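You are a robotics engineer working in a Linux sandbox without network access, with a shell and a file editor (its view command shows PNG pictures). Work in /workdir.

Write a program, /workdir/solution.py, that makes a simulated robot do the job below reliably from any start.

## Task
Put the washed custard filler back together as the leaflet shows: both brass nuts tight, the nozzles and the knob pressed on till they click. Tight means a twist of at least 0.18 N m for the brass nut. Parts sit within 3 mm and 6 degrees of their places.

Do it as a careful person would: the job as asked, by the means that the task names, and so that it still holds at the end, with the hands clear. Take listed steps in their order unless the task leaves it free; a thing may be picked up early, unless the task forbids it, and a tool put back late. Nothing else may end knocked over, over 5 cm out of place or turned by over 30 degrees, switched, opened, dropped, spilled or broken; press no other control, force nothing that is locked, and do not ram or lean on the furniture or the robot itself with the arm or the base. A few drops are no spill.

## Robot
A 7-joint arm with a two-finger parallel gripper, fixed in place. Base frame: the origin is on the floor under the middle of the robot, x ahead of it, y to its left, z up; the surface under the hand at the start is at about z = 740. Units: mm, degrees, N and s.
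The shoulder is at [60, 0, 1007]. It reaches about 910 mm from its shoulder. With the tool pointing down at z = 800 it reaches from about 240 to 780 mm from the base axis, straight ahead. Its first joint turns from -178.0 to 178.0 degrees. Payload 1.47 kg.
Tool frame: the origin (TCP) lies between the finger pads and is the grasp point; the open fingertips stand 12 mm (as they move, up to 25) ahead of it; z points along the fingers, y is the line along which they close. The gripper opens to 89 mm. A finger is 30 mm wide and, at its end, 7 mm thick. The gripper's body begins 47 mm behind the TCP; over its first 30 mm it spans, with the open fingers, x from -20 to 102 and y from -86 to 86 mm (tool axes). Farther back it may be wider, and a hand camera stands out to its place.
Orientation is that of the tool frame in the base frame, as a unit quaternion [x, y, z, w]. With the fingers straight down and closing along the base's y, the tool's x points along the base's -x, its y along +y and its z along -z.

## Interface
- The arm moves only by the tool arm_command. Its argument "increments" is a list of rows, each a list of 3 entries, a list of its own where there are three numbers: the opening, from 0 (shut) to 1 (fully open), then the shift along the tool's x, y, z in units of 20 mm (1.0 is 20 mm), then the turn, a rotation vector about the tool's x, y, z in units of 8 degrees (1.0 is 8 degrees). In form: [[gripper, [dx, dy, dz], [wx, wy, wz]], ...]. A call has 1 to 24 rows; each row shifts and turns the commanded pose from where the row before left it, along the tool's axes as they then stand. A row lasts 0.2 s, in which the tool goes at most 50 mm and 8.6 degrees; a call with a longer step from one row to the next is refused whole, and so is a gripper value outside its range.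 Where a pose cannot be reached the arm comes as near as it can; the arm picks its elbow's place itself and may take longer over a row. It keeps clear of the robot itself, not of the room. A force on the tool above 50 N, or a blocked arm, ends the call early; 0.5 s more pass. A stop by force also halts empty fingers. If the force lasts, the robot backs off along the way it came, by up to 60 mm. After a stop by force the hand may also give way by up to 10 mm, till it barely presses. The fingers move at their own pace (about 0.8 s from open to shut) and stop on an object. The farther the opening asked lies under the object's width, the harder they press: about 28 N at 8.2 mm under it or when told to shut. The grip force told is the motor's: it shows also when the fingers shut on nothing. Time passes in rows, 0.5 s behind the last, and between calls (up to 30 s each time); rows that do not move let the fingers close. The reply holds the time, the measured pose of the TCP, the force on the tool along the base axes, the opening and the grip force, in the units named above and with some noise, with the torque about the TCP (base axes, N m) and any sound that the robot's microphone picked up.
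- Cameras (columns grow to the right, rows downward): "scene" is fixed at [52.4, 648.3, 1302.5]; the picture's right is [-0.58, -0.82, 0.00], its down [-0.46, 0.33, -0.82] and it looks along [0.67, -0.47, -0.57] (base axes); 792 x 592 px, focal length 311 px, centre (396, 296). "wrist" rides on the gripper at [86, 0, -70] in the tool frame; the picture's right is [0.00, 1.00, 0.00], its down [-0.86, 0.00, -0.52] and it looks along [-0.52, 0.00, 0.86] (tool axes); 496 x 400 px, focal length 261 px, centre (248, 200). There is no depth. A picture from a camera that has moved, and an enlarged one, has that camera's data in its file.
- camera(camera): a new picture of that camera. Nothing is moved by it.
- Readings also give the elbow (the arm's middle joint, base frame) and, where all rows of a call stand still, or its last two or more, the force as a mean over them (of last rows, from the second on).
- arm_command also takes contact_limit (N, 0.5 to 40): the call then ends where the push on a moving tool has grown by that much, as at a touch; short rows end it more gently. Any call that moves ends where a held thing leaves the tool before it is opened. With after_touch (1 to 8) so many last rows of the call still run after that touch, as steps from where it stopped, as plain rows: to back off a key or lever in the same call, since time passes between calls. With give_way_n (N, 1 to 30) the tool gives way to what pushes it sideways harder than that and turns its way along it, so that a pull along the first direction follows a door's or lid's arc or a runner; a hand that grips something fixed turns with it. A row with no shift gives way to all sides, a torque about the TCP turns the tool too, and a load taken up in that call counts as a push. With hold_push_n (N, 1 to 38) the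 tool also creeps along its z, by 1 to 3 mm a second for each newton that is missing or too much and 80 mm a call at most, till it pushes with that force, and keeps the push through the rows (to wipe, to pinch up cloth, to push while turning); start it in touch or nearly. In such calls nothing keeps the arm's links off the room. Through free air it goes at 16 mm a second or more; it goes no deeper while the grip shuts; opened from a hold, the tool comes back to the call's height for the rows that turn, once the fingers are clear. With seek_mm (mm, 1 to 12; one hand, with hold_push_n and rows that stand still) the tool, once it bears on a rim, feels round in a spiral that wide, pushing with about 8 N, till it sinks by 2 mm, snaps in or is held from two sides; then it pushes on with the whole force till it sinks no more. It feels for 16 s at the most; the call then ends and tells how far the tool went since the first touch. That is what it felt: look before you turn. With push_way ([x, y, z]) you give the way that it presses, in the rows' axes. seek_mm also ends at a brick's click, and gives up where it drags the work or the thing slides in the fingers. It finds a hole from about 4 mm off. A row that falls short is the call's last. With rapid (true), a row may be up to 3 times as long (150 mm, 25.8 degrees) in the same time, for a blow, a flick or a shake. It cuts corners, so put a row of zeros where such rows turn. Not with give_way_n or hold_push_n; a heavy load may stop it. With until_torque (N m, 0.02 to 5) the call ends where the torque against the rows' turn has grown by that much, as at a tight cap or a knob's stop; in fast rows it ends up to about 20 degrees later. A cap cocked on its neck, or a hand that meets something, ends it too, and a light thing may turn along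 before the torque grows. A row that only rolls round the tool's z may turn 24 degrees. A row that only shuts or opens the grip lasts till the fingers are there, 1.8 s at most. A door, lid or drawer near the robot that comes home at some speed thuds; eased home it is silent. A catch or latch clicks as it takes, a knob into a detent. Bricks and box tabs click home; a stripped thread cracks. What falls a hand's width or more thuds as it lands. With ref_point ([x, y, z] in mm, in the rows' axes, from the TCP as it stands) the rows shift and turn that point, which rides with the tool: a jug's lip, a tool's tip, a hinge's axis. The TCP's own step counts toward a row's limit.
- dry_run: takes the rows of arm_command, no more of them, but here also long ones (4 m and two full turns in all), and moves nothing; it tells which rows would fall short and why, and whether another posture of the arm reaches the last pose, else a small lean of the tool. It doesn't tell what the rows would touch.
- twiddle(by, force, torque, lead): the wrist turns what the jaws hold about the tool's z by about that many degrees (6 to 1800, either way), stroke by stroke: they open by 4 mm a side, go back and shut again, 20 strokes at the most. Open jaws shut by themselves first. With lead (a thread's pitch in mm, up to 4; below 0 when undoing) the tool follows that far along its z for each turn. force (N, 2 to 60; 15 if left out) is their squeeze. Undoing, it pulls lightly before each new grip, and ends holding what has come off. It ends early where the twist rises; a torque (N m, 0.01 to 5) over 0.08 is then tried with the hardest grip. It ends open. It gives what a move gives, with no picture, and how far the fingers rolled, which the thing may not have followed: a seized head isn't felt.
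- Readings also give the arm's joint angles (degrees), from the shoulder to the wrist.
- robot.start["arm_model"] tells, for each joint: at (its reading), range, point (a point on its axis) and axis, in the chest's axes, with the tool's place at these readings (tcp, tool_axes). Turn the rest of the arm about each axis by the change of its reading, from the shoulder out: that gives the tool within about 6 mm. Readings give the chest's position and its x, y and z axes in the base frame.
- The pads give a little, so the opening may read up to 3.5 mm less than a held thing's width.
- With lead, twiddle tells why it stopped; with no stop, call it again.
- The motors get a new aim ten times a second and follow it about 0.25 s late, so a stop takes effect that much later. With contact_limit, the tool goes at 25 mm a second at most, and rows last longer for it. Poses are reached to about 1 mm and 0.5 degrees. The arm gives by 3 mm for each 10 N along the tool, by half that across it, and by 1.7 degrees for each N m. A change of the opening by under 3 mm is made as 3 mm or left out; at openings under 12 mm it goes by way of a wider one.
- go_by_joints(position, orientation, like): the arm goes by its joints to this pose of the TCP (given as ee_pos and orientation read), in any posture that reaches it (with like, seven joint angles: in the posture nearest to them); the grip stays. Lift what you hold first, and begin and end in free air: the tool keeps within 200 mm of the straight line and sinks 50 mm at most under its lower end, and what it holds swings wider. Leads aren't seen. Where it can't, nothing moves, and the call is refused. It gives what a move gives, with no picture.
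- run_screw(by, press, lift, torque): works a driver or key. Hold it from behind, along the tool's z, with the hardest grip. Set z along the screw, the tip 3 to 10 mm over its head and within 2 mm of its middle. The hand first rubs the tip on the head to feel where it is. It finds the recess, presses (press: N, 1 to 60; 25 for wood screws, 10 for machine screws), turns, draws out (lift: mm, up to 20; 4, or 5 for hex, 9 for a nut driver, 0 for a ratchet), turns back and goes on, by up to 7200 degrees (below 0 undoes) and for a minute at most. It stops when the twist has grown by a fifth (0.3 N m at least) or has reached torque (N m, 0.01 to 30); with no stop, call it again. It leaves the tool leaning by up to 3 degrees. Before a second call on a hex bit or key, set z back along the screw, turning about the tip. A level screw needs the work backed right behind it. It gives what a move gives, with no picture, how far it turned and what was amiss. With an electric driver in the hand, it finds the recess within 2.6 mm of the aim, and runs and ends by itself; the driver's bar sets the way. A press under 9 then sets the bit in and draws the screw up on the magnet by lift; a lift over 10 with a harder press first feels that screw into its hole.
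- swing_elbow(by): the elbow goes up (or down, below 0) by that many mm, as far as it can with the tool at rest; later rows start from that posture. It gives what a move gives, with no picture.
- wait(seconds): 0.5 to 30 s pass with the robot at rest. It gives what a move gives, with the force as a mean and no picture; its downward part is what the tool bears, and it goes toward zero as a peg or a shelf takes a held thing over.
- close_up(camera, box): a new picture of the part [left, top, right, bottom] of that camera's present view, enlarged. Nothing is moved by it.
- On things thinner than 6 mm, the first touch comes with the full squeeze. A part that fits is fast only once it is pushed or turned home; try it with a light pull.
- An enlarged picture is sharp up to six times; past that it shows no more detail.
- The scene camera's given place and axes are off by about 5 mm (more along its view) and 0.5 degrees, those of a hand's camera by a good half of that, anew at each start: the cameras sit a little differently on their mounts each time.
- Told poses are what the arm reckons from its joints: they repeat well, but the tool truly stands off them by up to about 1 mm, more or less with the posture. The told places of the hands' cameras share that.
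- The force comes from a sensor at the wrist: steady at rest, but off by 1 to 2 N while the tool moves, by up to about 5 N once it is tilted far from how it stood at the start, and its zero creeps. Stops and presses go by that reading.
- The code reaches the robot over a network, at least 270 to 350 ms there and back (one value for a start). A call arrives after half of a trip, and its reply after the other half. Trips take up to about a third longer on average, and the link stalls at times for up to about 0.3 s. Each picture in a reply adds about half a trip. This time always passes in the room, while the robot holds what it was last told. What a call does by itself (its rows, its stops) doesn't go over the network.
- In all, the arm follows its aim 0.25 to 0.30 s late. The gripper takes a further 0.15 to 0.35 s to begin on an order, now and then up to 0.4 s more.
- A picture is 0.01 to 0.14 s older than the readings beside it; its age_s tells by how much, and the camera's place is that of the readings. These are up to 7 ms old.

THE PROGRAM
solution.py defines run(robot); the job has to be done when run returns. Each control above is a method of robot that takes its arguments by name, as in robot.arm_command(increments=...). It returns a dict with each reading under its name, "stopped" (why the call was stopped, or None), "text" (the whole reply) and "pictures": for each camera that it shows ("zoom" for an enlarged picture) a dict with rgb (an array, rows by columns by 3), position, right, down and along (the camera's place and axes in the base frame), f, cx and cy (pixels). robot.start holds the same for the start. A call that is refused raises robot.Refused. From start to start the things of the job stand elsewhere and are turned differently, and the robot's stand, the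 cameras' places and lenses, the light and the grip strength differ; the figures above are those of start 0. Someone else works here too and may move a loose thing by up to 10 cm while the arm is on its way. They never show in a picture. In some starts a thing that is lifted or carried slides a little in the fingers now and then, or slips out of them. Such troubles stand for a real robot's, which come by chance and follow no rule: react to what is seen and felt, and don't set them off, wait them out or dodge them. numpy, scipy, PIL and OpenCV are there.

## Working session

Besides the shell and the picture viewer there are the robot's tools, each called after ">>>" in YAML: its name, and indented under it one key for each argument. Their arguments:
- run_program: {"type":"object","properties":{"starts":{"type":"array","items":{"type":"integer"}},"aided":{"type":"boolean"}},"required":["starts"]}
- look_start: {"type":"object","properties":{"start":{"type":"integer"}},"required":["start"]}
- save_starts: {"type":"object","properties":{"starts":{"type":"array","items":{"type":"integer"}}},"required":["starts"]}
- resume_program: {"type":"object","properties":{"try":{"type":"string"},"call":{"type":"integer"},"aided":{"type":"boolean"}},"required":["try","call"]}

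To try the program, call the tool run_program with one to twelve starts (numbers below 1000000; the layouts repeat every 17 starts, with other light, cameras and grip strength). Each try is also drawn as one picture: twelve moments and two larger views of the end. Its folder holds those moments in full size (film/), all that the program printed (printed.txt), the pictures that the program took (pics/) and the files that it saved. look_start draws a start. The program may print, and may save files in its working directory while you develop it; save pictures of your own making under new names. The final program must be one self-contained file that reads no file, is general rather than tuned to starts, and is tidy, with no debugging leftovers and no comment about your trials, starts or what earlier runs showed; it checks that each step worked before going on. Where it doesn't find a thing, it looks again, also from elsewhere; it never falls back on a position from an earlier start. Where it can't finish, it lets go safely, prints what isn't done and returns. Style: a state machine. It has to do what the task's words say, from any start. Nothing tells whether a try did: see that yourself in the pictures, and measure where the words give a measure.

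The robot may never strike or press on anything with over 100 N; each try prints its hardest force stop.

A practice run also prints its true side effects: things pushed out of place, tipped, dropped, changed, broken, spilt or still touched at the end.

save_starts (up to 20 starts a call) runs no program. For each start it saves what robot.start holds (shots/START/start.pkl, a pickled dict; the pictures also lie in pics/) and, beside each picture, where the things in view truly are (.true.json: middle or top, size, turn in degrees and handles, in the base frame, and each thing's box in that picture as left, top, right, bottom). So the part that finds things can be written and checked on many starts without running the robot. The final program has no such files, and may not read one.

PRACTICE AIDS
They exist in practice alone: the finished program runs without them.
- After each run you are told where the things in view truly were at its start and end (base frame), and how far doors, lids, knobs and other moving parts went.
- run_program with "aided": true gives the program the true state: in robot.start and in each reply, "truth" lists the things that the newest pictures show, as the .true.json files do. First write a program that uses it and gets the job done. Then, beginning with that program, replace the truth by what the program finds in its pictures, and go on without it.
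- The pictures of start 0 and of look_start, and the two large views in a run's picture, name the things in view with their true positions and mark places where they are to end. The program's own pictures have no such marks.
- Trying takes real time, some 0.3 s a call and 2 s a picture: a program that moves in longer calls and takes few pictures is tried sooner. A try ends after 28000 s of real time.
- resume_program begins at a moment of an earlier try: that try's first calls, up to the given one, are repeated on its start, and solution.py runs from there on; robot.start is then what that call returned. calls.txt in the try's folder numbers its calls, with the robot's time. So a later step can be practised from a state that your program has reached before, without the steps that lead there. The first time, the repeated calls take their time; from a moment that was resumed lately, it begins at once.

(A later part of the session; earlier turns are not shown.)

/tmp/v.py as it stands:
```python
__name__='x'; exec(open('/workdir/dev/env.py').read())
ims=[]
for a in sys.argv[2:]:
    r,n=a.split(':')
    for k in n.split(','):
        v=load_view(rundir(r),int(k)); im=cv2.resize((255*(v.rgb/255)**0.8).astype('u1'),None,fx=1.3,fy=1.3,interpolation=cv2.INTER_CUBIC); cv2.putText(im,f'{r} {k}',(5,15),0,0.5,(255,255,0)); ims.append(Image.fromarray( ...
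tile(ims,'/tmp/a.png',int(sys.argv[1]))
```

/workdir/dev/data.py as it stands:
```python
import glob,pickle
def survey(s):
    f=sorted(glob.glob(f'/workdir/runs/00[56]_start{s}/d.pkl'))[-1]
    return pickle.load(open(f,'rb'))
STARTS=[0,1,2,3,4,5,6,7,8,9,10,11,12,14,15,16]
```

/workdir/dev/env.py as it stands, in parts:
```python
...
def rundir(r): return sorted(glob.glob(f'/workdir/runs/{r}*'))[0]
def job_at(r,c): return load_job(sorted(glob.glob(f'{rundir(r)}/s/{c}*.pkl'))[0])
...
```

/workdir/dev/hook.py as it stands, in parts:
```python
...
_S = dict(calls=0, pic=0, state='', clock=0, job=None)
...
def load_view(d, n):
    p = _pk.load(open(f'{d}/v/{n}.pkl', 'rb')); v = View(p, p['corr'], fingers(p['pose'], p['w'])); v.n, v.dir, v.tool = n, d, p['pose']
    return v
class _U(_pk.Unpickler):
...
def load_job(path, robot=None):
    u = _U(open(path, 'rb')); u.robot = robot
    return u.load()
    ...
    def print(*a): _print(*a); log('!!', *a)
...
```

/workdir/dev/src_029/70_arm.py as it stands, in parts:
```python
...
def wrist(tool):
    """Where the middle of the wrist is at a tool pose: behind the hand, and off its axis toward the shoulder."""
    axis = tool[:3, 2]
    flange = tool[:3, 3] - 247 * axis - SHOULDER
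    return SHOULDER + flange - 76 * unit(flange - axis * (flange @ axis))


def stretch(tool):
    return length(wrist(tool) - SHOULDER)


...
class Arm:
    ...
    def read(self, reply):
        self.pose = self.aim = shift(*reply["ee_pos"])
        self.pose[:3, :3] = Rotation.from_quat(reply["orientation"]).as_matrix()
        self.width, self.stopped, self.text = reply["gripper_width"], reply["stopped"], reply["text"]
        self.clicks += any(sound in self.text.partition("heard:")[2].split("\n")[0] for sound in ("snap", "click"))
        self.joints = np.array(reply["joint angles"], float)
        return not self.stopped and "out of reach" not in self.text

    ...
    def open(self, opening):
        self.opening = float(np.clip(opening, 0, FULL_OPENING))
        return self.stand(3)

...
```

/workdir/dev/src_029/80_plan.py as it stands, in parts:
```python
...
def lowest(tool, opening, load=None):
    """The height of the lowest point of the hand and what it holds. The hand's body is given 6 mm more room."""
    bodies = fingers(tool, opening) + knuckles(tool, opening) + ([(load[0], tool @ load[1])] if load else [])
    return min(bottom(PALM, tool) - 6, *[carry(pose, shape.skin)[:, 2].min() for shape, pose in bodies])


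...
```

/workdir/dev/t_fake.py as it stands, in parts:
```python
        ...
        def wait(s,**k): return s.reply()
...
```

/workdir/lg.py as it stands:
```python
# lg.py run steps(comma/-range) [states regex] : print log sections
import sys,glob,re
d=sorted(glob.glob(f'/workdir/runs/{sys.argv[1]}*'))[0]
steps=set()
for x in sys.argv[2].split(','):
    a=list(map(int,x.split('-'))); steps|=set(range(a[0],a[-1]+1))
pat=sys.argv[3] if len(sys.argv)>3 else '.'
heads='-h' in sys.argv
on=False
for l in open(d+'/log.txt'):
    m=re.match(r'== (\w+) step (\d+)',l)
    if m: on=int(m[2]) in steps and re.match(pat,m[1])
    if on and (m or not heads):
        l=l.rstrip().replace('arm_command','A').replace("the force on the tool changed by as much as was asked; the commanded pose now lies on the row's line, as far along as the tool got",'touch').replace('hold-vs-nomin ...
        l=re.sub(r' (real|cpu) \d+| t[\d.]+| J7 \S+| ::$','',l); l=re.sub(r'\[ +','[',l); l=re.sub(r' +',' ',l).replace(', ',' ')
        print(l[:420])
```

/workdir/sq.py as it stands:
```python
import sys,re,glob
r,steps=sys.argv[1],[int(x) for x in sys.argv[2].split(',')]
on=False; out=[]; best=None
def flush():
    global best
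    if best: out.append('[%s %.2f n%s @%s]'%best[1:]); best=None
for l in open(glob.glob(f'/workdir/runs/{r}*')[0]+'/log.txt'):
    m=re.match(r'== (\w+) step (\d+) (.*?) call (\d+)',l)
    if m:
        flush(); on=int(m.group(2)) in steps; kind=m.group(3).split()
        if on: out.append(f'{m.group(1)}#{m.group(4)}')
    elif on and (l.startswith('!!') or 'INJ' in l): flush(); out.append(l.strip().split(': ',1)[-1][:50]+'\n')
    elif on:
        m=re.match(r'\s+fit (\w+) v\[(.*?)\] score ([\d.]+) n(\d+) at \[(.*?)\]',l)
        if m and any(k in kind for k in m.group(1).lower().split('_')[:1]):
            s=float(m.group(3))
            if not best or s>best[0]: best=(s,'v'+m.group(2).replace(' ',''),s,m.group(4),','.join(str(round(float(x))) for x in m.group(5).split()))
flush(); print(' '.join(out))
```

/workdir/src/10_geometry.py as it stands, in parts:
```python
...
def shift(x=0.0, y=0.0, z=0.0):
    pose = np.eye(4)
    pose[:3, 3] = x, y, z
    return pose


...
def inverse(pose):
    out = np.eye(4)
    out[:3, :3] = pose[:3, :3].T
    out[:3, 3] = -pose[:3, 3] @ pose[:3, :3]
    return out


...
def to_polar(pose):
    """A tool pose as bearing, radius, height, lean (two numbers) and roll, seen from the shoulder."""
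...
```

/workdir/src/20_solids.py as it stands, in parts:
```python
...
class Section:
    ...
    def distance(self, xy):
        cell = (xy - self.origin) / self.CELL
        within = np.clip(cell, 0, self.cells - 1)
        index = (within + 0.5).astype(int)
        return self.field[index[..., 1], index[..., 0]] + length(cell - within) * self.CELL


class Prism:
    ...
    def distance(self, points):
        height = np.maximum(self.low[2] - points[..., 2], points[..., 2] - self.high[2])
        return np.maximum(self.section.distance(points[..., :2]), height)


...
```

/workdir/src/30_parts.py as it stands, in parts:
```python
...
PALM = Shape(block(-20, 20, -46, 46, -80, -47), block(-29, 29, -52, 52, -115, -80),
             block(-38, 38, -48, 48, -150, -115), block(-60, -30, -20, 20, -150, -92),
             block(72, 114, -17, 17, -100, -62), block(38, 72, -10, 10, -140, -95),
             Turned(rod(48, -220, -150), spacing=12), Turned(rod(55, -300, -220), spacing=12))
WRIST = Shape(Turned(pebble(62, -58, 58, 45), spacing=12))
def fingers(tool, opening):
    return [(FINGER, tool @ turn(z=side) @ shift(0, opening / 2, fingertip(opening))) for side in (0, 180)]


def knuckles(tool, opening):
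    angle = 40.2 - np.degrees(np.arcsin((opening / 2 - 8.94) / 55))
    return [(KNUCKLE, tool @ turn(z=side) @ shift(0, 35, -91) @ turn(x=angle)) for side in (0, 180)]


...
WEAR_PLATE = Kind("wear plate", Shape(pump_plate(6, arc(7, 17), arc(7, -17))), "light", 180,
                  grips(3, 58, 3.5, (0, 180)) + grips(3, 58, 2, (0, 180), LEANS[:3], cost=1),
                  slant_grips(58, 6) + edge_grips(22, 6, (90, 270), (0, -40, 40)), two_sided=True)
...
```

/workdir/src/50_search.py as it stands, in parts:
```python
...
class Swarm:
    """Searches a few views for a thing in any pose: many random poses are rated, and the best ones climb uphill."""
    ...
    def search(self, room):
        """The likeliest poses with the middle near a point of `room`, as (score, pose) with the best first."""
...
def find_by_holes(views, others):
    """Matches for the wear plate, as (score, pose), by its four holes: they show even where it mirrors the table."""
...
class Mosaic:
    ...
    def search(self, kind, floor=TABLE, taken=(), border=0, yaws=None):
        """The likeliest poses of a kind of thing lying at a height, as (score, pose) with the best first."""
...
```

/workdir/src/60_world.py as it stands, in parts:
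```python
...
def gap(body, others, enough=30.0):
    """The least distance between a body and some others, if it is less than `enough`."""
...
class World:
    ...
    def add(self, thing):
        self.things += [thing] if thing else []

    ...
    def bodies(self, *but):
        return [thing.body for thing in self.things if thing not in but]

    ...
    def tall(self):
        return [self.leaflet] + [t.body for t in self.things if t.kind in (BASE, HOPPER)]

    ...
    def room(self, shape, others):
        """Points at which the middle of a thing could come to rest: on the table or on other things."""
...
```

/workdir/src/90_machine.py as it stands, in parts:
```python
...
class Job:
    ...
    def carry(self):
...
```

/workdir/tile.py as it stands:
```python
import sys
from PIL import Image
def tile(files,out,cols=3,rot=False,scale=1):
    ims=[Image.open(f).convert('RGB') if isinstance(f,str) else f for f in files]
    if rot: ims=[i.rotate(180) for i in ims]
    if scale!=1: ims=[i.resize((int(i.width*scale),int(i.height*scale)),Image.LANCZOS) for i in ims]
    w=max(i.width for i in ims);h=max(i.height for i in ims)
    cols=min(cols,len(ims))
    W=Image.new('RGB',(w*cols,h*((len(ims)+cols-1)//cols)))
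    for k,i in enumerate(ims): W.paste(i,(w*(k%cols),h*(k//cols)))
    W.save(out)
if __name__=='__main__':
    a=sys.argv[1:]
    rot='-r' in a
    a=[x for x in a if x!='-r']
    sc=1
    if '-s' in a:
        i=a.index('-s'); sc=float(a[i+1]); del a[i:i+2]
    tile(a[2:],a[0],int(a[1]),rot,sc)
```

View /tmp/a.png

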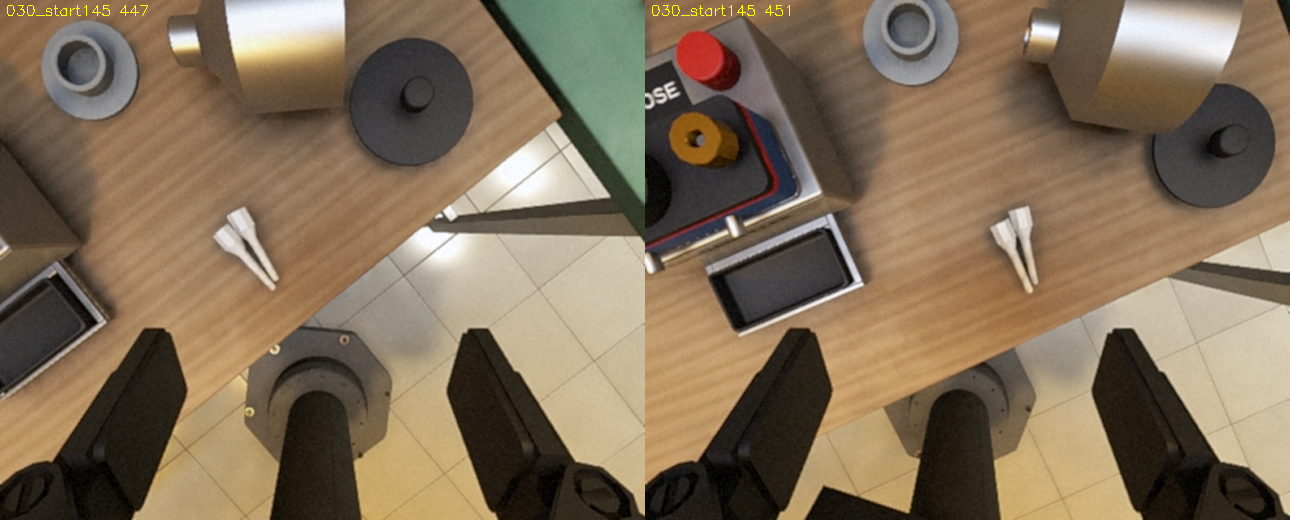

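```bash
cd /workdir && python3 sq.py 030_start140 10,11 | cut -c1-500 | head -8; python3 sq.py 030_start149 10,11 | cut -c1-500 | head -9; python3 sq.py 030_start146 4 | cut -c1-400 | head -8;  python3 sq.py 030_start141 2 | cut -c1-400 | head -12; python3 sq.py 030_start147 10,11,12 | cut -c1-900 | head -14
```

```text
choose#560 approach#560 [v563 0.75 n277 @489,90,746] pick#564 [v565 0.73 n274 @489,90,746] lift#567 [v569 0.68 n221 @488,89,785] carry#569 align#571 [v572 0.71 n214 @379,291,835] insert#575 INJECTED seat drop filling nozzle
 injected seat drop
 recover#578 search#581 [v584,588 0.49 n106 @385,330,746] it is not to be seen
 recover#589 sweep#590 take_stock#626 choose#626 approach#626 [v629 0.76 n277 @462,139,746] pick#630 [v631 0.70 n277 @462,138,746] lift#633 [v635 0.69 n219 @461,137,785] carry#635 align#637 [v638 0.70 n222 @379,292,835] insert#641 press_on#644 release#645 verify#647 [v648 0.76 n171 @402,314,837] next_step#648 choose#648 it is not to be seen
 recover#648 sweep#649 take_stock#685 scour#685 [v652,655 0.40 n602 @263,732,750] search#685 [v688,692 0.32 n560 @42,550,738] it is not to be seen
 recover#693 sweep#694 take_stock#730 scour#730 !! left 4 t 1469.5 real 3964 cpu 903

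choose#429 approach#429 [v432 0.77 n277 @377,194,746] pick#433 [v434 0.71 n276 @377,194,746] lift#436 [v438 0.72 n235 @376,195,786] carry#438 align#440 [v441 0.71 n235 @287,369,837] insert#444 INJECTED seat drop filling nozzle
 injected seat drop
 recover#447 search#450 [v454,458 0.63 n524 @298,376,773] it is not to be seen
 recover#458 sweep#459 take_stock#495 choose#495 approach#495 [v498 0.73 n277 @470,245,747] pick#499 [v500 0.67 n276 @470,245,746] lift#502 [v504 0.73 n232 @469,244,785] carry#504 align#506 [v507 0.72 n213 @287,368,836] insert#510 press_on#513 release#515 verify#517 [v518 0.75 n167 @309,391,838] next_step#518 choose#518 it is not to be seen
 recover#518 sweep#519 take_stock#555 scour#555 [v531,534 0.42 n147 @420,468,825] search#555 [v559,563 0.36 n556 @61,575,750] it is not to be seen
 recover#563 sweep#564 take_stock#600 scour#600 [v588,591 0.51 n154 @388,338,747] search#600 [v603,607 0.30 n560 @61,575,736] it is not to be seen
 recover#608 sweep#609 take_stock#645 scour#645 [v621,624 0.39 n129 @423,472,817] search#645 [v648,652 0.32 n531 @117,756,742] it is not to be seen
 recover#653 sweep#654 take_stock#690 scour#690 !! left 4 t 1225.2 real 4008 cpu 1100

choose#182 approach#182 [v185 0.84 n273 @174,323,751] pick#186 [v187 0.75 n254 @174,323,750] lift#189 [v191 0.75 n144 @174,322,791] carry#191 align#193 [v194 0.78 n144 @341,360,875] insert#196 INJECTED seat drop lobe rotor
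 injected seat drop
 recover#199 search#202 [v206,210 0.61 n454 @366,354,843] it is not to be seen
 recover#210 sweep#211 take_stock#247 scour#247 [v223,226 0.71 n114 @371,418,807] search#247 [v250,254 0.41 n451 @154,678,756] it is not to be seen
 recover#255 sweep#256 take_stock#292 scour#292 [v268,271 0.72 n354 @391,417,829] search#292 [v296,300 0.42 n453 @554,-110,744] it is not to be seen
 recover#301 sweep#302 take_stock#339 scour#339 [v318,321 0.72 n272 @382,410,823] search#339 [v342,346 0.52 n454 @-55,590,753] it is not to be seen
 recover#347 sweep#348 take_stock#384 scour#384 [v360,363 0.70 n204 @345,460,815] search#384 [v387,391 0.67 n233 @159,673,763] choose#392 approach#392 [v396 0.18 n232 @158,672,765] it is not where it was
 recover#396 search#399 [v403,407 0.42 n477 @155,661,772] choose#407 approach#407 [v411 0.67 n207 @150,680,760] pick#412 [v413 0.31 n122 @148,682,758] it is not where it was
choose#183 approach#183 [v186 0.83 n351 @80,565,757] pick#187 [v188 0.78 n341 @80,565,757] lift#190 [v192 0.82 n298 @80,564,796] carry#192 INJECTED route drop wear plate 11 14 from seat 37
 injected route drop
 recover#197 search#200 [v203,206 0.86 n307 @163,513,803] choose#206 approach#206 [v209 0.11 n256 @157,513,799] it is not where it was
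 recover#209 search#212 [v215,218 0.49 n517 @57,586,832] it is not to be seen
 recover#218 sweep#219 take_stock#255 scour#255 [v240,243 0.64 n519 @573,-87,817] search#255 [v258,261 0.40 n628 @115,560,845] it is not to be seen
 recover#261 sweep#262 take_stock#298 scour#298 [v277,280 0.65 n616 @644,-89,783] search#298 [v301,304 0.44 n698 @110,571,810] it is not to be seen
 recover#304 sweep#305 take_stock#341 scour#341 [v335,338 0.63 n388 @136,513,817] search#341 [v344,347 0.55 n307 @309,638,812] choose#347 approach#347 [v350 0.09 n342 @305,639,808] it is not where it was
 recover#350 search#353 [v356,359 0.47 n451 @74,611,764] it is not to be seen
 recover#359 sweep#360 take_stock#396 scour#396 [v387,390 0.71 n774 @367,392,847] search#396 [v399,402 0.60 n684 @412,551,781] choose#402 approach#402 [v405 0.58 n153 @410,551,783] pick#406 [v407 0.45 n233 @414,547,782] the fingers missed it
 recover#409 search#412 [v418,415 0.54 n126 @72,554,755] it is not to be seen
 recover#418 sweep#419 take_stock#455 scour#455 [v446,449 0.70 n705 @367,392,846] search#455 [v458,461 0.47 n654 @421,62,780] it is not to be seen
 recover#461 sweep#462 take_stock#498 scour#498 [v471,474 0.78 n568 @427,548,783] search#498 [v501,504 0.60 n372 @205,737,812] it is not to be seen
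choose#538 approach#538 [v542 0.76 n276 @399,158,746] pick#543 [v544 0.72 n275 @399,158,746] lift#546 [v548 0.73 n233 @398,158,786] carry#548 align#550 [v551 0.67 n234 @295,293,836] insert#554 press_on#555 release#557 verify#559 [v560 0.77 n166 @317,315,838] next_step#560 choose#560 approach#560 [v563 0.75 n277 @429,118,746] pick#564 [v565 0.66 n275 @429,118,746] lift#567 [v569 0.68 n229 @429,117,785] carry#569 INJECTED route drop filling nozzle 2 8 from seat 1
 injected route drop
 recover#573 search#576 [v580,584 0.64 n557 @364,224,747] choose#584 approach#584 [v587 0.69 n179 @364,224,746] pick#588 [v589 0.72 n114 @362,223,752] choose#589 approach#589 [v592 0.70 n240 @364,223,746] choose#592 approach#592 [v595 0.69 n183 @364,224,746] pick#596 [v597 0.74 n109 @362,223,753] choose#597 approach#597 [v600 0.70 n242 @364,223,746] it does not lie as it seemed to
 recover#600 search#603 [v607,611 0.65 n547 @364,224,746] choose#611 approach#611 [v614 0.71 n125 @364,223,752] pick#615 [v616 0.66 n94 @364,223,750] drag#617 search#619 [v623,627 0.74 n604 @368,218,747] choose#627 approach#627 [v630 0.80 n252 @368,218,747] pick#631 [v632 0.79 n252 @368,218,747] lift#634 [v636 0.76 n200 @367,218,752] carry#636 set_down#636 choose#641 approach#641 [v644 0.78 n277 @334,195,746] pick#645 [v646 0.75 n275 @334,195,746] the fingers met something
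 recover#647 search#650 [v654,658 0.64 n548 @334,196,746] choose#658 approach#658 [v661 0.78 n274 @334,195,746] pick#662 [v663 0.76 n273 @334,195,746] the fingers met something
 recover#664 search#667 [v671,675 0.64 n553 @334,195,747] choose#675 approach#675 [v678 0.77 n276 @334,195,746] pick#679 [v680 0.76 n275 @333,195,746] the fingers met something
 recover#681 search#684 [v688,692 0.66 n550 @334,196,746] choose#692 approach#692 [v695 0.78 n275 @334,195,745] pick#696 [v697 0.75 n277 @334,195,746] the fingers met something
 recover#698 search#701 [v705,709 0.65 n551 @334,196,746] choose#709 approach#709 [v712 0.78 n274 @334,195,746] pick#713 [v714 0.74 n274 @334,195,746] the fingers met something
 recover#715 search#718 [v722,726 0.64 n560 @334,196,747] choose#726 approach#726 [v729 0.79 n271 @334,195,746] pick#730 [v731 0.74 n274 @333,195,746] lift#733 [v735 0.70 n236 @333,195,786] carry#735 align#737 [v738 0.70 n235 @338,250,835] insert#741 press_on#744 release#745 verify#747 [v748 0.78 n171 @360,274,839] next_step#748 choose#748 approach#748 [v751 0.70 n576 @590,438,800] pick#752 [v753 0.75 n521 @590,438,800] lift#755 [v757 0.77 n315 @589,438,839] carry#757 INJECTED route drop hopper 5 13 from seat 145
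 injected route drop
 recover#761 search#764 [v767,770 0.57 n1134 @564,394,788] choose#770 !! left 3 t 1485.3 real 3921 cpu 779
```

```bash
cd /workdir && python3 lg.py 030_start147 11 2>/dev/null | grep -E "#(647|664|681|698|715|732) " | cut -c1-300; python3 /tmp/v.py 3 030_start140:584,588,589 030_start149:453,457,458 030_start146:205,209,210 030_start141:203,206 030_start147:653
```

```text
 #647 A[6] {cl: 5} p[349.0 195.1 772.7] F[-1.0 0.0 1.5] T[-0.04 0.05 0.04] w31.5 g0.1 :: row 6: touch
 #664 A[6] {cl: 5} p[349.0 195.3 772.9] F[-0.9 -0.4 1.4] T[-0.03 0.06 0.04] w31.3 g0.0 :: row 6: touch
 #681 A[6] {cl: 5} p[349.1 195.3 772.8] F[0.0 0.3 0.5] T[-0.03 0.1 0.03] w31.9 g0.1 :: stops so far: 1 the hardest at 50 N | row 6: the force on the tool passed its limit at 50 N (the readings are from after the stop); the commanded pose is now the measured one
 #698 A[6] {cl: 5} p[348.8 194.3 771.2] F[1.7 -1.0 -1.0] T[-0.15 0.15 -0.04] w30.9 g0.0 :: stops so far: 1 the hardest at 50 N | row 6: touch
 #715 A[6] {cl: 5} p[347.7 196.1 772.8] F[-2.3 0.2 2.8] T[0.07 0.04 0.09] w31.3 g0.1 :: stops so far: 1 the hardest at 50 N | row 6: touch
 #732 A[6] {cl: 5} p[346.8 194.7 769.7] F[0.9 -1.0 -1.5] T[-0.12 0.05 -0.05] w30.9 g0.0 :: stops so far: 1 the hardest at 50 N | row 6: touch
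```

View /tmp/a.png

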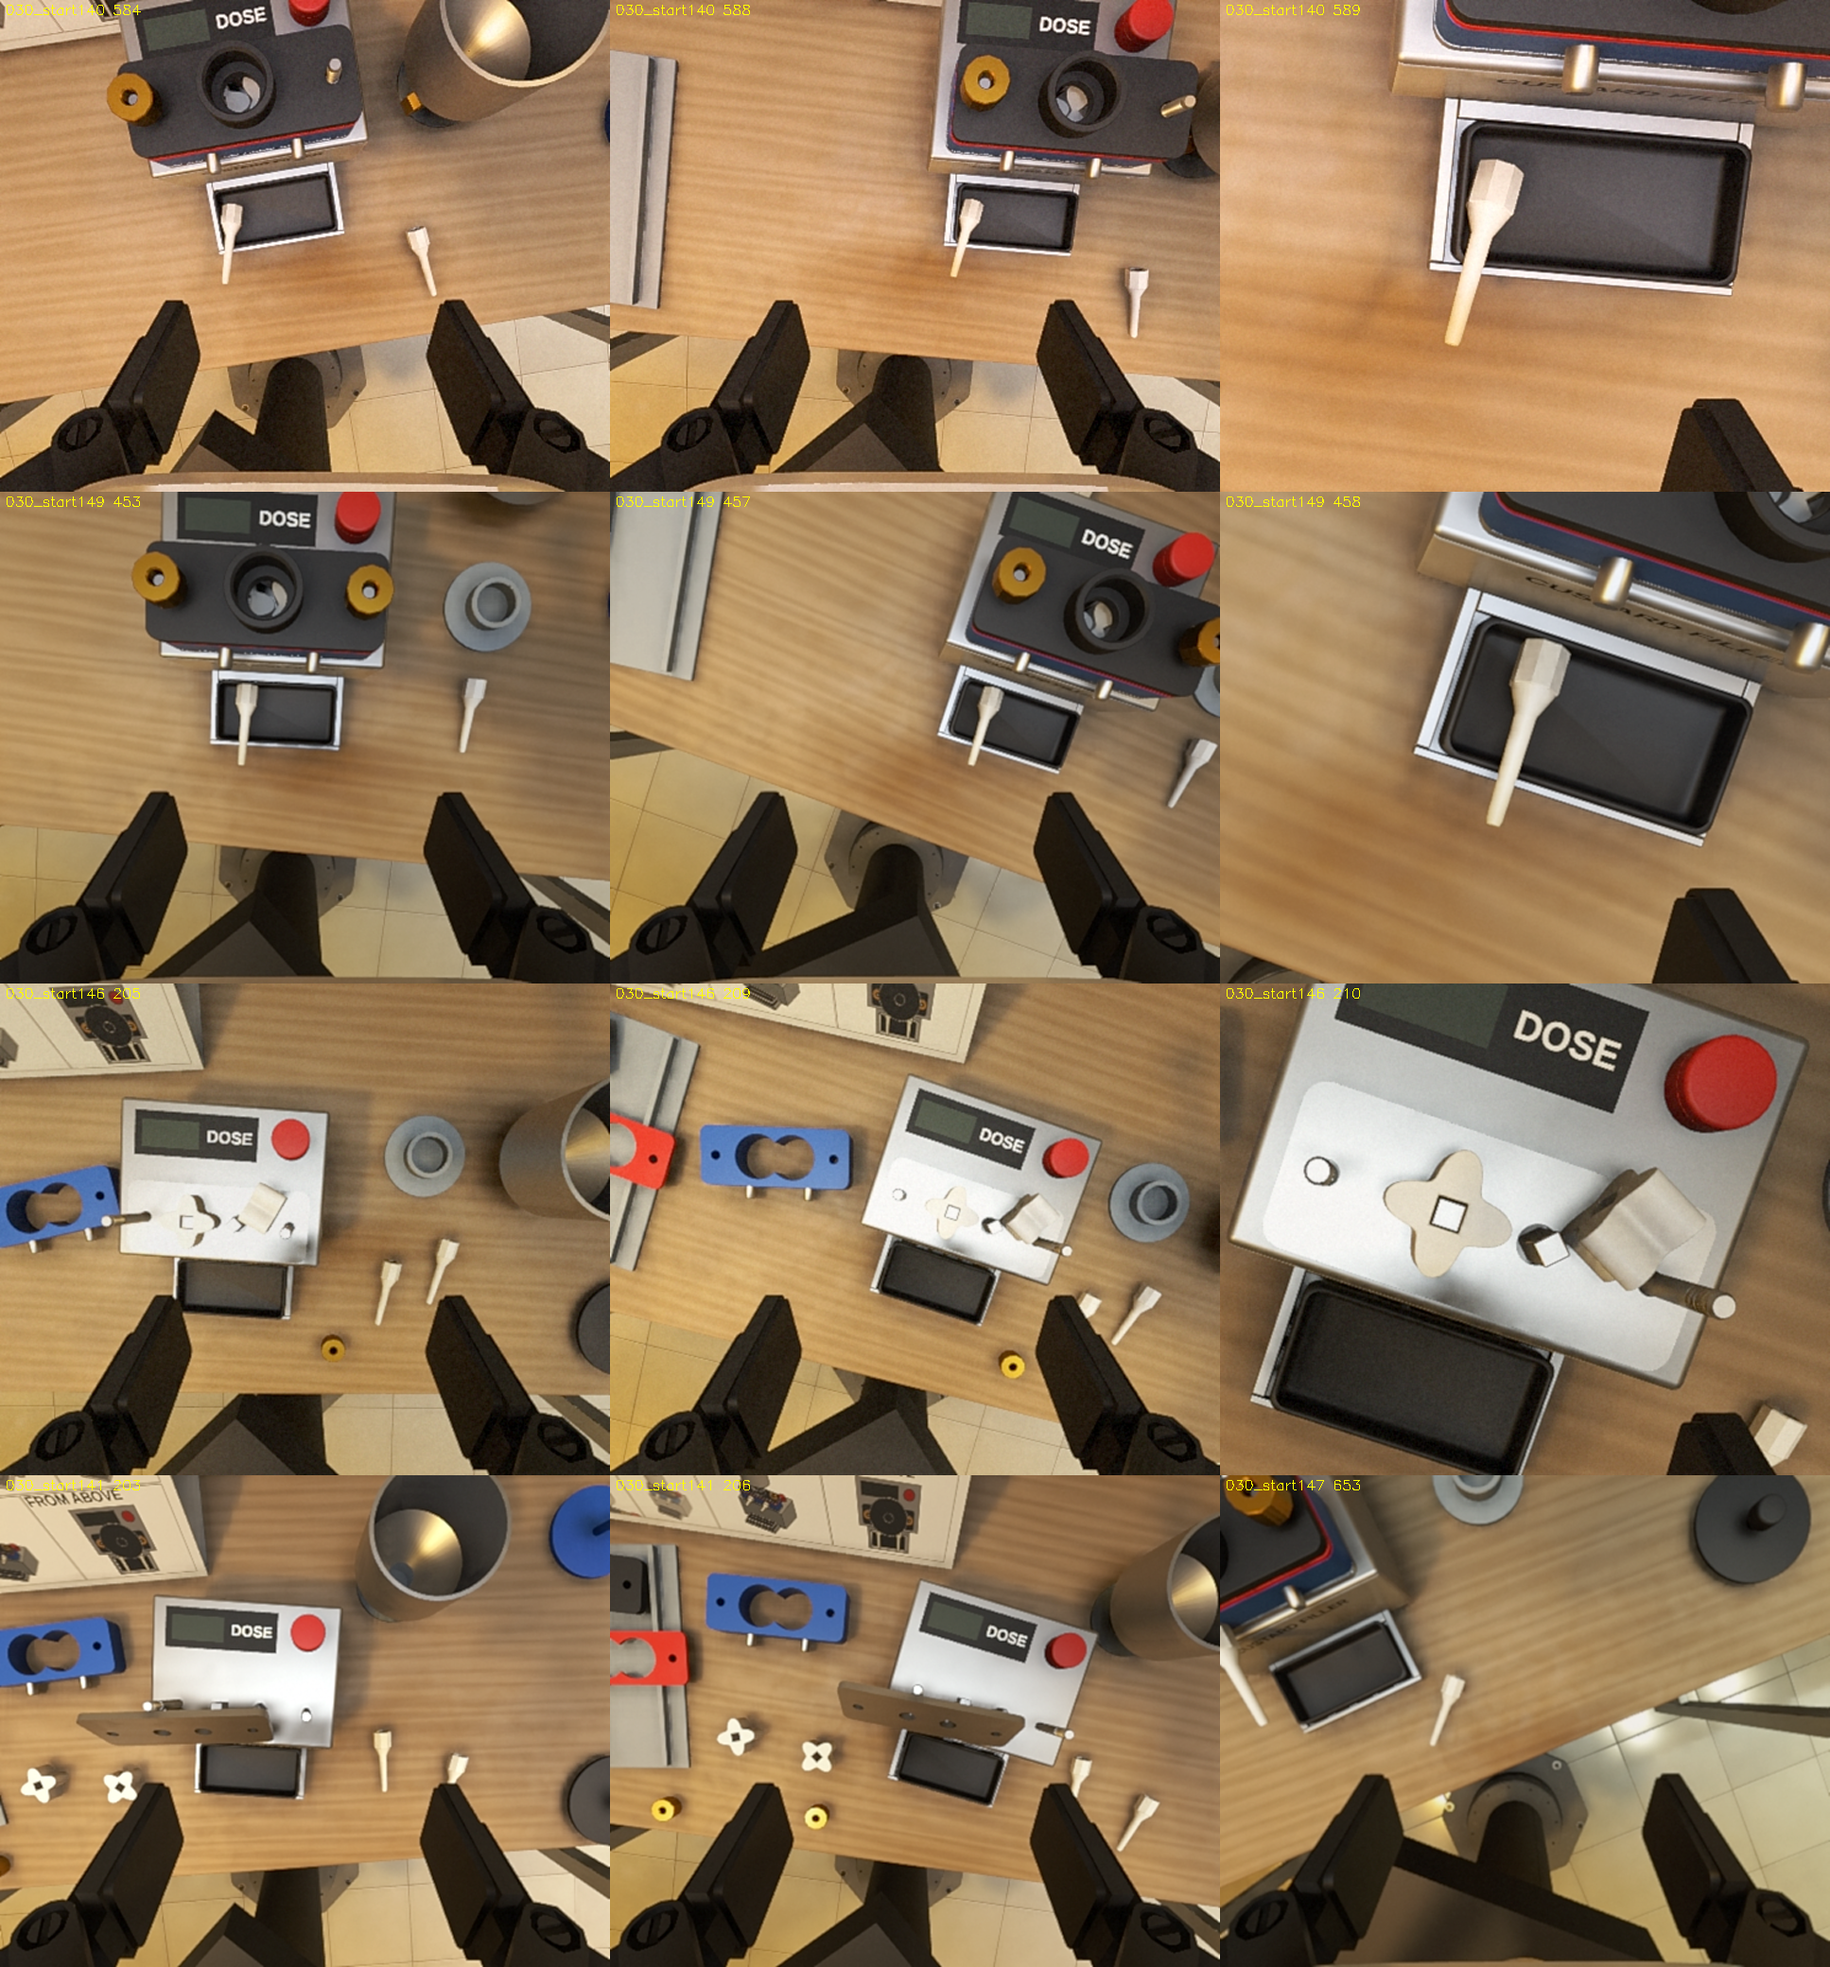

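```bash
cd /workdir && export OMP_NUM_THREADS=1 && cat > dev/t_feat.py <<'EOF'
__name__='x'; exec(open('/workdir/dev/env.py').read()); _S['state']='sweep'
import os,re
cases=[]
num=lambda f:int(os.path.basename(f).split('_')[0])
for d in sorted(glob.glob('/workdir/runs/02[789]_*')+glob.glob('/workdir/runs/030_*')):
    seen=set()
    for f in sorted(glob.glob(d+'/s/*_search.pkl'),key=num):
        job=load_job(f); key=len(job.steps)
        if key not in seen: cases.append((d,f)); seen.add(key)
print(len(cases),flush=True)
pid=os.fork(); out=[]
for d,f in cases[(pid==0)::2]:
    c=num(f); job=load_job(f); lost=job.thing; kind=lost.kind; W=job.world
    ns=sorted(int(os.path.basename(v)[:-4]) for v in glob.glob(d+'/v/*.pkl')); ns=[k for k in ns if k>c]
    small=kind.shape.small; ns=ns[:4 if small else 2]
    if len(ns)<2+2*small or ns[-1]>c+20: continue
    W.things.remove(lost)
    for pair in ([(ns[1],ns[3]),(ns[0],ns[2])] if small else [tuple(ns)]):
        views=[load_view(d,k) for k in pair]; others=W.bodies()
        sw=Swarm(views,kind,W.floor,[W.leaflet,*others],W.random); hits=sw.search(W.room(kind.shape,others))
        if kind is WEAR_PLATE: hits+=find_by_holes(views,W.tall())
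        out.append(dict(d=d,f=f,pair=pair,hits=hits))
pickle.dump(out,open(f'/workdir/dev/hits{int(pid==0)}.pkl','wb'))
if pid==0: os._exit(0)
os.wait()
EOF
nohup python3 dev/t_feat.py > /tmp/feat.txt 2>&1 &
cat > /tmp/t.py <<'EOF'
__name__='x'; exec(open('/workdir/dev/env.py').read()); _S['state']='sweep'
for r,cs in (('030_start147',[647,681,698,715]),):
  for c in cs:
    job=job_at(r,f'{c}_') if glob.glob(f'{rundir(r)}/s/{c}_*') else None
    if not job: continue
    W=job.world; T=job.arm.pose
    print(c,T[:3,3],to_polar(T),job.arm.joints, 'target',(job.thing.pose@job.grip.tool)[:3,3],'lowest',lowest(T,job.arm.width),W.floor,'stretch',stretch(T),job.grip.cost)
    for t in W.things:
        g=[gap(b,[t.body],60) for b in [(PALM,T),(WRIST,shift(*wrist(T)))]+fingers(T,job.arm.width)+knuckles(T,job.arm.width)]
        if min(g)<60:
            p=carry(inverse(T),t.skin); print('   ',t.kind.name,np.round(g,1),carry(inverse(T),t.middle).round(),p[PALM.distance(p).argmin()])
EOF
python3 /tmp/t.py
```

```text
647 [349.  195.1 772.7] [ 34.02 348.69 772.7   -3.11  -5.23 -34.02] [  9.9  -0.3  24.2 158.2 -10.2  17.1  43.7] target [349.67 194.7  766.92] lowest 746.2847236361721 739.5475933047161 stretch 250.81879695402958 0.0
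    filler base [42.1 60.  44.5  6.6 60.  30.9] [  33. -144.  -31.] [ 57.06 -81.85 -37.88]
    wear plate [46.7 60.  60.  41.7 60.  34.4] [  38. -147.  -45.] [ 60.05 -87.09 -39.48]
    pump cover [45.7 60.  60.  60.  60.  36.1] [  42. -147.  -88.] [ 69.01 -81.81 -75.77]
    drip tray [48.6 60.  55.6 11.2 60.  35.3] [-17. -95.  12.] [-42.24 -82.32   0.15]
    filling nozzle [48.3 60.  60.  60.  60.  32.2] [ -26. -120.  -66.] [-45.8  -94.77 -67.76]
    lobe rotor [60.  60.  60.  60.  60.  48.4] [  52. -136.  -58.] [  49.7  -115.69  -46.63]
    pump housing [46.  60.  60.  56.5 60.  29. ] [  35. -143.  -60.] [ 66.53 -83.54 -68.98]
    pump gasket [45.9 60.  60.  60.  60.  35.6] [  41. -147.  -74.] [ 66.91 -83.52 -72.97]
    filling nozzle [60.  60.   6.2  7.5 60.  60. ] [-18.   1.  25.] [ 4.47  4.16 15.73]
681 [349.1 195.3 772.8] [ 34.04 348.89 772.8   -3.03  -4.87 -34.38] [ 12.9  -0.2  21.2 157.9 -10.   17.7  43.8] target [349.82 194.83 766.94] lowest 746.5202345288894 739.5475933047161 stretch 252.51072092133882 0.0
    filler base [41.7 60.  44.5  6.3 60.  30.6] [  32. -144.  -32.] [ 56.24 -81.9  -38.32]
    wear plate [46.2 60.  60.  41.7 60.  34.2] [  37. -147.  -45.] [ 59.19 -87.15 -39.95]
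    pump cover [45.  60.  60.  60.  60.  36.1] [  41. -147.  -88.] [ 67.96 -81.84 -76.28]
    drip tray [48.7 60.  55.7 10.8 60.  35.3] [-17. -95.  12.] [-42.83 -81.87   0.3 ]
    filling nozzle [47.9 60.  60.  59.1 60.  31.3] [ -28. -120.  -66.] [-46.87 -94.14 -67.61]
    lobe rotor [60.  60.  60.  60.  60.  48.2] [  50. -136.  -58.] [  48.55 -115.76  -50.18]
    pump housing [45.5 60.  60.  55.8 60.  28. ] [  34. -142.  -61.] [ 65.52 -83.57 -69.48]
    pump gasket [45.4 60.  60.  60.  60.  34.5] [  39. -147.  -74.] [ 65.87 -83.54 -73.47]
    filling nozzle [60.  60.   6.3  7.5 60.  60. ] [-18.   1.  25.] [18.18  1.42 15.75]
698 [348.8 194.3 771.2] [ 33.93 348.08 771.2   -3.27  -4.84 -34.16] [ 14.1   0.   19.8 158.  -11.   17.4  44.5] target [349.46 194.88 766.92] lowest 744.9239940449462 739.5475933047161 stretch 251.82096284060844 0.0
    filler base [41.  60.  44.9  7.8 60.  30.7] [  33. -145.  -34.] [ 56.69 -82.47 -38.95]
    wear plate [47.3 60.  60.  42.9 60.  35.2] [  38. -148.  -47.] [ 59.92 -87.86 -41.73]
    pump cover [46.  60.  60.  60.  60.  37.8] [  42. -148.  -90.] [ 68.75 -82.4  -78.02]
    drip tray [46.8 60.  56.2 12.2 60.  33.7] [-17. -96.  10.] [-42.2  -82.97  -1.67]
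    filling nozzle [48.5 60.  60.  60.  60.  32.6] [ -27. -120.  -68.] [-46.07 -94.98 -69.63]
    lobe rotor [60.  60.  60.  60.  60.  48.3] [  51. -136.  -60.] [  49.36 -116.46  -52.09]
    pump housing [46.1 60.  60.  57.6 60.  28.8] [  35. -143.  -63.] [ 66.3  -84.15 -71.24]
    pump gasket [46.1 60.  60.  60.  60.  36.2] [  40. -148.  -76.] [ 66.3  -84.15 -71.24]
    filling nozzle [60.  60.   7.2  6.  60.  59.8] [-18.  -1.  23.] [18.25  0.79 14.2 ]
715 [347.7 196.1 772.8] [ 34.28 348.18 772.8   -6.14  -9.43 -34.16] [  3.7  -1.1  29.3 160.6 -26.5  12.1  58.4] target [347.99 195.01 767.93] lowest 745.4195051190725 739.5475933047161 stretch 233.83482787200802 0.25
    filler base [46.  60.  43.5  5.6 60.  34.8] [  38. -143.  -28.] [ 60.66 -85.73 -34.49]
    wear plate [49.1 60.  60.  44.2 60.  38. ] [  44. -146.  -41.] [ 61.96 -88.6  -34.26]
    pump cover [49.9 60.  60.  60.  60.  41.2] [  51. -146.  -83.] [ 71.8  -84.95 -66.99]
    drip tray [43.5 60.  54.5 10.2 60.  34.9] [-16. -94.  11.] [-40.63 -81.41  -3.46]
    filling nozzle [43.  60.  60.  60.  60.  28.4] [ -19. -119.  -68.] [-38.01 -93.74 -71.43]
    lobe rotor [60.  60.  60.  60.  60.  49.2] [  58. -135.  -53.] [  55.25 -114.48  -41.81]
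    pump housing [49.2 60.  60.  54.  60.  32.1] [  42. -141.  -57.] [ 46.31 -94.87 -55.77]
    pump gasket [49.9 60.  60.  60.  60.  40.5] [  49. -146.  -70.] [ 71.8  -84.95 -66.99]
    filling nozzle [60.  60.   5.5  8.  60.  60. ] [-19.   1.  23.] [ 0.35  3.17 16.11]
```

```bash
cd /workdir && sleep 420; cat /tmp/feat.txt; ls -la dev/hits*; python3 sq.py 030_start149 5 | cut -c1-500; python3 sq.py 030_start141 0 | cut -c1-600;  python3 sq.py 030_start145 11,12,13 | cut -c1-600 | tail -8; cat src/70_arm.py
```

```text
176
choose#155 approach#155 [v158 0.76 n577 @236,564,752] pick#159 [v160 0.76 n534 @236,563,752] lift#162 [v164 0.82 n462 @236,564,792] carry#164 align#166 [v167 0.77 n459 @370,415,907] insert#169 INJECTED seat drop pump housing
 injected seat drop
 recover#172 [v175,176 0.30 n595 @362,424,925] it does not sit in the fingers as it should
 recover#176 [v179,180 0.31 n599 @362,424,940] it does not sit in the fingers as it should
 recover#180 [v183,184 0.31 n617 @362,425,956] it does not sit in the fingers as it should
 recover#184 set_down#186 choose#191 approach#191 [v194 0.08 n576 @225,509,752] it is not where it was
 recover#194 search#197 [v200,203 0.62 n1252 @252,502,752] choose#203 approach#203 [v206 0.75 n541 @253,501,752] pick#207 [v208 0.76 n501 @253,500,752] lift#210 [v212 0.78 n365 @253,500,757] carry#212 set_down#212 choose#217 approach#217 [v220 0.73 n567 @227,511,752] pick#221 [v222 0.74 n541 @227,512,752] lift#224 [v226 0.76 n441 @227,512,793] carry#226 align#228 [v229 0.76 n442 @370,414,907] insert#231 release#235 verify#237 [v238 0.80 n481 @370,415,838] next_step#238
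sweep#0 calibrate#36 take_stock#48 choose#48 approach#48 [v51 0.81 n126 @519,466,748] pick#52 [v53 0.78 n126 @520,466,748] lift#55 [v57 0.83 n66 @519,465,788] carry#57 INJECTED route drop dose knob 1 6 from seat 72
 injected route drop
 recover#61 search#64 [v68,72 0.70 n252 @512,430,748] choose#72 approach#72 [v75 0.86 n126 @512,429,748] pick#76 [v77 0.12 n126 @514,431,749] it is not where it was
 recover#77 search#80 [v84,88 0.87 n220 @591,408,748] choose#88 approach#88 [v91 0.00 n0 @591,409,749] pick#92 [v93 0.00 n0 @591,409,749] lift#95 [v97 0.00 n0 @590,409,788] it does not sit in the fingers as it should
 recover#98 [v101 0.31 n24 @590,410,808] it does not sit in the fingers as it should
 recover#102 set_down#104 choose#109 approach#109 [v112 0.83 n126 @547,448,748] pick#113 [v114 0.82 n125 @547,448,748] lift#116 [v118 0.93 n62 @546,448,788] carry#118 align#120 [v121 0.95 n63 @494,364,856] insert#123 press_down#126 release#133 verify#135 [v136 0.97 n84 @495,364,827] next_step#136
 recover#689 search#692 [v696,700 0.66 n567 @512,99,749] choose#700 approach#700 [v703 0.77 n298 @512,99,747] pick#704 [v705 0.73 n299 @512,99,749] the fingers met something
 recover#706 search#709 [v713,717 0.68 n550 @501,107,749] choose#717 approach#717 [v721 0.07 n243 @465,133,747] it is not where it was
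 recover#721 search#724 [v728,732 0.69 n539 @501,107,749] choose#732 approach#732 [v736 0.82 n221 @501,108,747] pick#737 [v738 0.71 n207 @501,108,747] lift#740 [v742 0.78 n200 @501,108,753] carry#742 set_down#742 choose#747 approach#747 [v750 0.80 n265 @513,99,748] pick#752 [v753 0.73 n247 @464,97,749] lift#755 [v757 0.71 n172 @463,97,789] carry#757 align#759 [v760 0.70 n172 @410,254,840] insert#763 INJECTED seat drop filling nozzle
 injected seat drop
 recover#766 search#769 [v773,777 0.68 n30 @385,349,747] choose#777 approach#777 [v781 0.79 n247 @513,99,749] pick#782 [v783 0.73 n249 @512,99,749] lift#785 [v787 0.72 n175 @514,98,788] carry#787 align#789 [v790 0.64 n175 @411,255,839] insert#793 press_on#794 release#796 verify#798 [v799 0.70 n229 @434,276,840] next_step#799 choose#799 approach#799 [v803 0.74 n599 @666,104,793] pick#804 [v805 0.61 n478 @666,104,793] lift#807 [v809 0.72 n459 @665,103,833] carry#809 align#812 [v813 0.75 n465 @461,342,956] insert#816 INJECTED seat drop hopper
 injected seat drop
 recover#819 [v822 0.73 n454 @464,342,962] carry#822 align#824 [v825 0.75 n461 @461,341,958] insert#828 release#829 verify#831 [v832 0.72 n487 @462,341,923] next_step#832 choose#832 approach#832 [v835 0.82 n240 @770,108,771] pick#836 [v837 0.10 n224 @766,101,771] it is not where it was
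 recover#837 search#840 [v843,846 0.83 n467 @741,60,772] choose#846 approach#846 [v849 0.76 n270 @741,60,771] pick#850 [v851 0.68 n237 @741,60,772] lift#853 [v855 0.72 n207 @742,60,812] carry#855 align#857 [v858 0.71 n207 @462,342,1030] insert#861 release#862 verify#864 [v865 0.53 n161 @462,341,941] next_step#865
# ---------------------------------------------------------------- the arm

def wrist(tool):
    """Where the middle of the wrist is at a tool pose: behind the hand, and off its axis toward the shoulder."""
    axis = tool[:3, 2]
    flange = tool[:3, 3] - 247 * axis - SHOULDER
    return SHOULDER + flange - 76 * unit(flange - axis * (flange @ axis))


def stretch(tool):
    return length(wrist(tool) - SHOULDER)


def within_reach(tool):
    """The pose drawn in toward the robot as far as the arm's length asks."""
    inward = unit((SHOULDER - tool[:3, 3]) * (1, 1, 0))
    for _ in range(4):
        tool = shift(*inward * max(0, stretch(tool) - LONGEST_STRETCH)) @ tool
    return tool


def rows_needed(a, b, stride=44.0):
    step = inverse(a) @ b
    return max(length(step[:3, 3]) / stride, length(rotvec(step)) / 7.4)


def subdivide(pose_at, stride=44.0):
    """Poses along a curve over 0..1, close enough together for the arm's rows."""
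    count = max(1, int(np.ceil(rows_needed(pose_at(0), pose_at(1), stride))))
    while True:
        poses = [pose_at(i / count) for i in range(count + 1)]
        if all(rows_needed(a, b, stride) <= 1.001 for a, b in zip(poses, poses[1:])):
            return poses[1:]
        count += 1


def straight(a, b, stride=44.0):
    return subdivide(lambda share: blend(a, b, share), stride)


class Arm:
    """The robot. `pose` is the tool's measured pose and `aim` the commanded one, from which the rows count."""

    def __init__(self, robot):
        self.robot, self.correction, self.opening = robot, np.eye(4), FULL_OPENING
        self.clicks = 0
        self.read(robot.start)
        self.lens = View(robot.start["pictures"]["wrist"])
        self.mounts = [inverse(self.pose) @ self.lens.told]
        self.lens.pose = self.mounts[0]

    def read(self, reply):
        self.pose = self.aim = shift(*reply["ee_pos"])
        self.pose[:3, :3] = Rotation.from_quat(reply["orientation"]).as_matrix()
        self.width, self.stopped, self.text = reply["gripper_width"], reply["stopped"], reply["text"]
        self.clicks += any(sound in self.text.partition("heard:")[2].split("\n")[0] for sound in ("snap", "click"))
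        self.joints = np.array(reply["joint angles"], float)
        return not self.stopped and "out of reach" not in self.text

    def rows(self, poses):
        steps = [inverse(a) @ b for a, b in zip([self.aim, *poses], poses)]
        return [[self.opening / FULL_OPENING, *np.round([step[:3, 3] / 20, rotvec(step) / 8], 5).tolist()]
                for step in steps]

    def can_follow(self, poses):
        return "fall short" not in self.robot.dry_run(increments=self.rows(poses[::-len(poses) // 24][::-1]))["text"]

    def twisted(self):
        """Whether the elbow or the wrist has wandered far out of line with the tool."""
        return abs(self.joints[2]) > 60 or abs(self.joints[4]) > 90

    def unwind(self):
        """Bring the arm back in line with the tool, in steps that keep the tool steady."""
        bearing, *_, roll = to_polar(self.pose)
        place, orientation = self.pose[:3, 3].tolist(), Rotation.from_matrix(self.pose[:3, :3]).as_quat().tolist()
        for joints in np.linspace(self.joints, [bearing, 0, 0, 100, 0, 70, -roll], 4)[1:]:
            with contextlib.suppress(self.robot.Refused):
                self.read(self.robot.go_by_joints(position=place, orientation=orientation, like=joints.tolist()))

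    def follow(self, poses, **options):
        """Go through the poses, one to a row. False if something stopped the arm."""
        for first in range(0, len(poses), 24):
            ends = poses[first:first + 24]
            if not self.read(self.robot.arm_command(increments=self.rows(ends), **options)):
                return False
            if "hold_push_n" not in options and rows_needed(ends[-1], self.pose, 10) < 0.3:
                self.aim = blend(ends[-1], self.pose, 0.2)
        return True

    def line(self, goal, stride=25.0, **options):
        return self.follow(straight(self.aim, goal, stride), **options)

    def stand(self, rows=2, **options):
        return self.follow([self.aim] * rows, **options)

    def open(self, opening):
        self.opening = float(np.clip(opening, 0, FULL_OPENING))
        return self.stand(3)

    def look(self, points=None, margin=15.0):
        """A picture from the hand, enlarged to show the points with a margin (mm) round them."""
        picture = None
        if points is not None:
            local = carry(inverse(self.pose), points)
            pixels = self.lens.project(local).clip(0, self.lens.size)
            border = margin * self.lens.focal / max(self.lens.depth(local).mean(), 50)
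            share = max(np.max((np.ptp(pixels, axis=0) + 2 * border) / self.lens.size), 1 / 5)
            if share < 0.9:
                half = share * self.lens.size / 2
                middle = np.clip((pixels.min(axis=0) + pixels.max(axis=0)) / 2, half + 1, self.lens.size - half - 1)
                box = np.append(middle - half, middle + half).tolist()
                picture = self.robot.close_up(camera="wrist", box=box)["pictures"]["zoom"]
        picture = picture or self.robot.camera(camera="wrist")["pictures"]["wrist"]
        view = View(picture, self.correction)
        self.mounts.append(inverse(self.pose) @ view.told)
        self.lens.pose = blend(self.lens.pose, self.mounts[-1], 1 / (len(self.mounts) - 1))
        self.pose = view.told @ inverse(self.lens.pose)
        view.screens = fingers(self.pose, self.width)
        return view

ls: cannot access 'dev/hits*': No such file or directory
```

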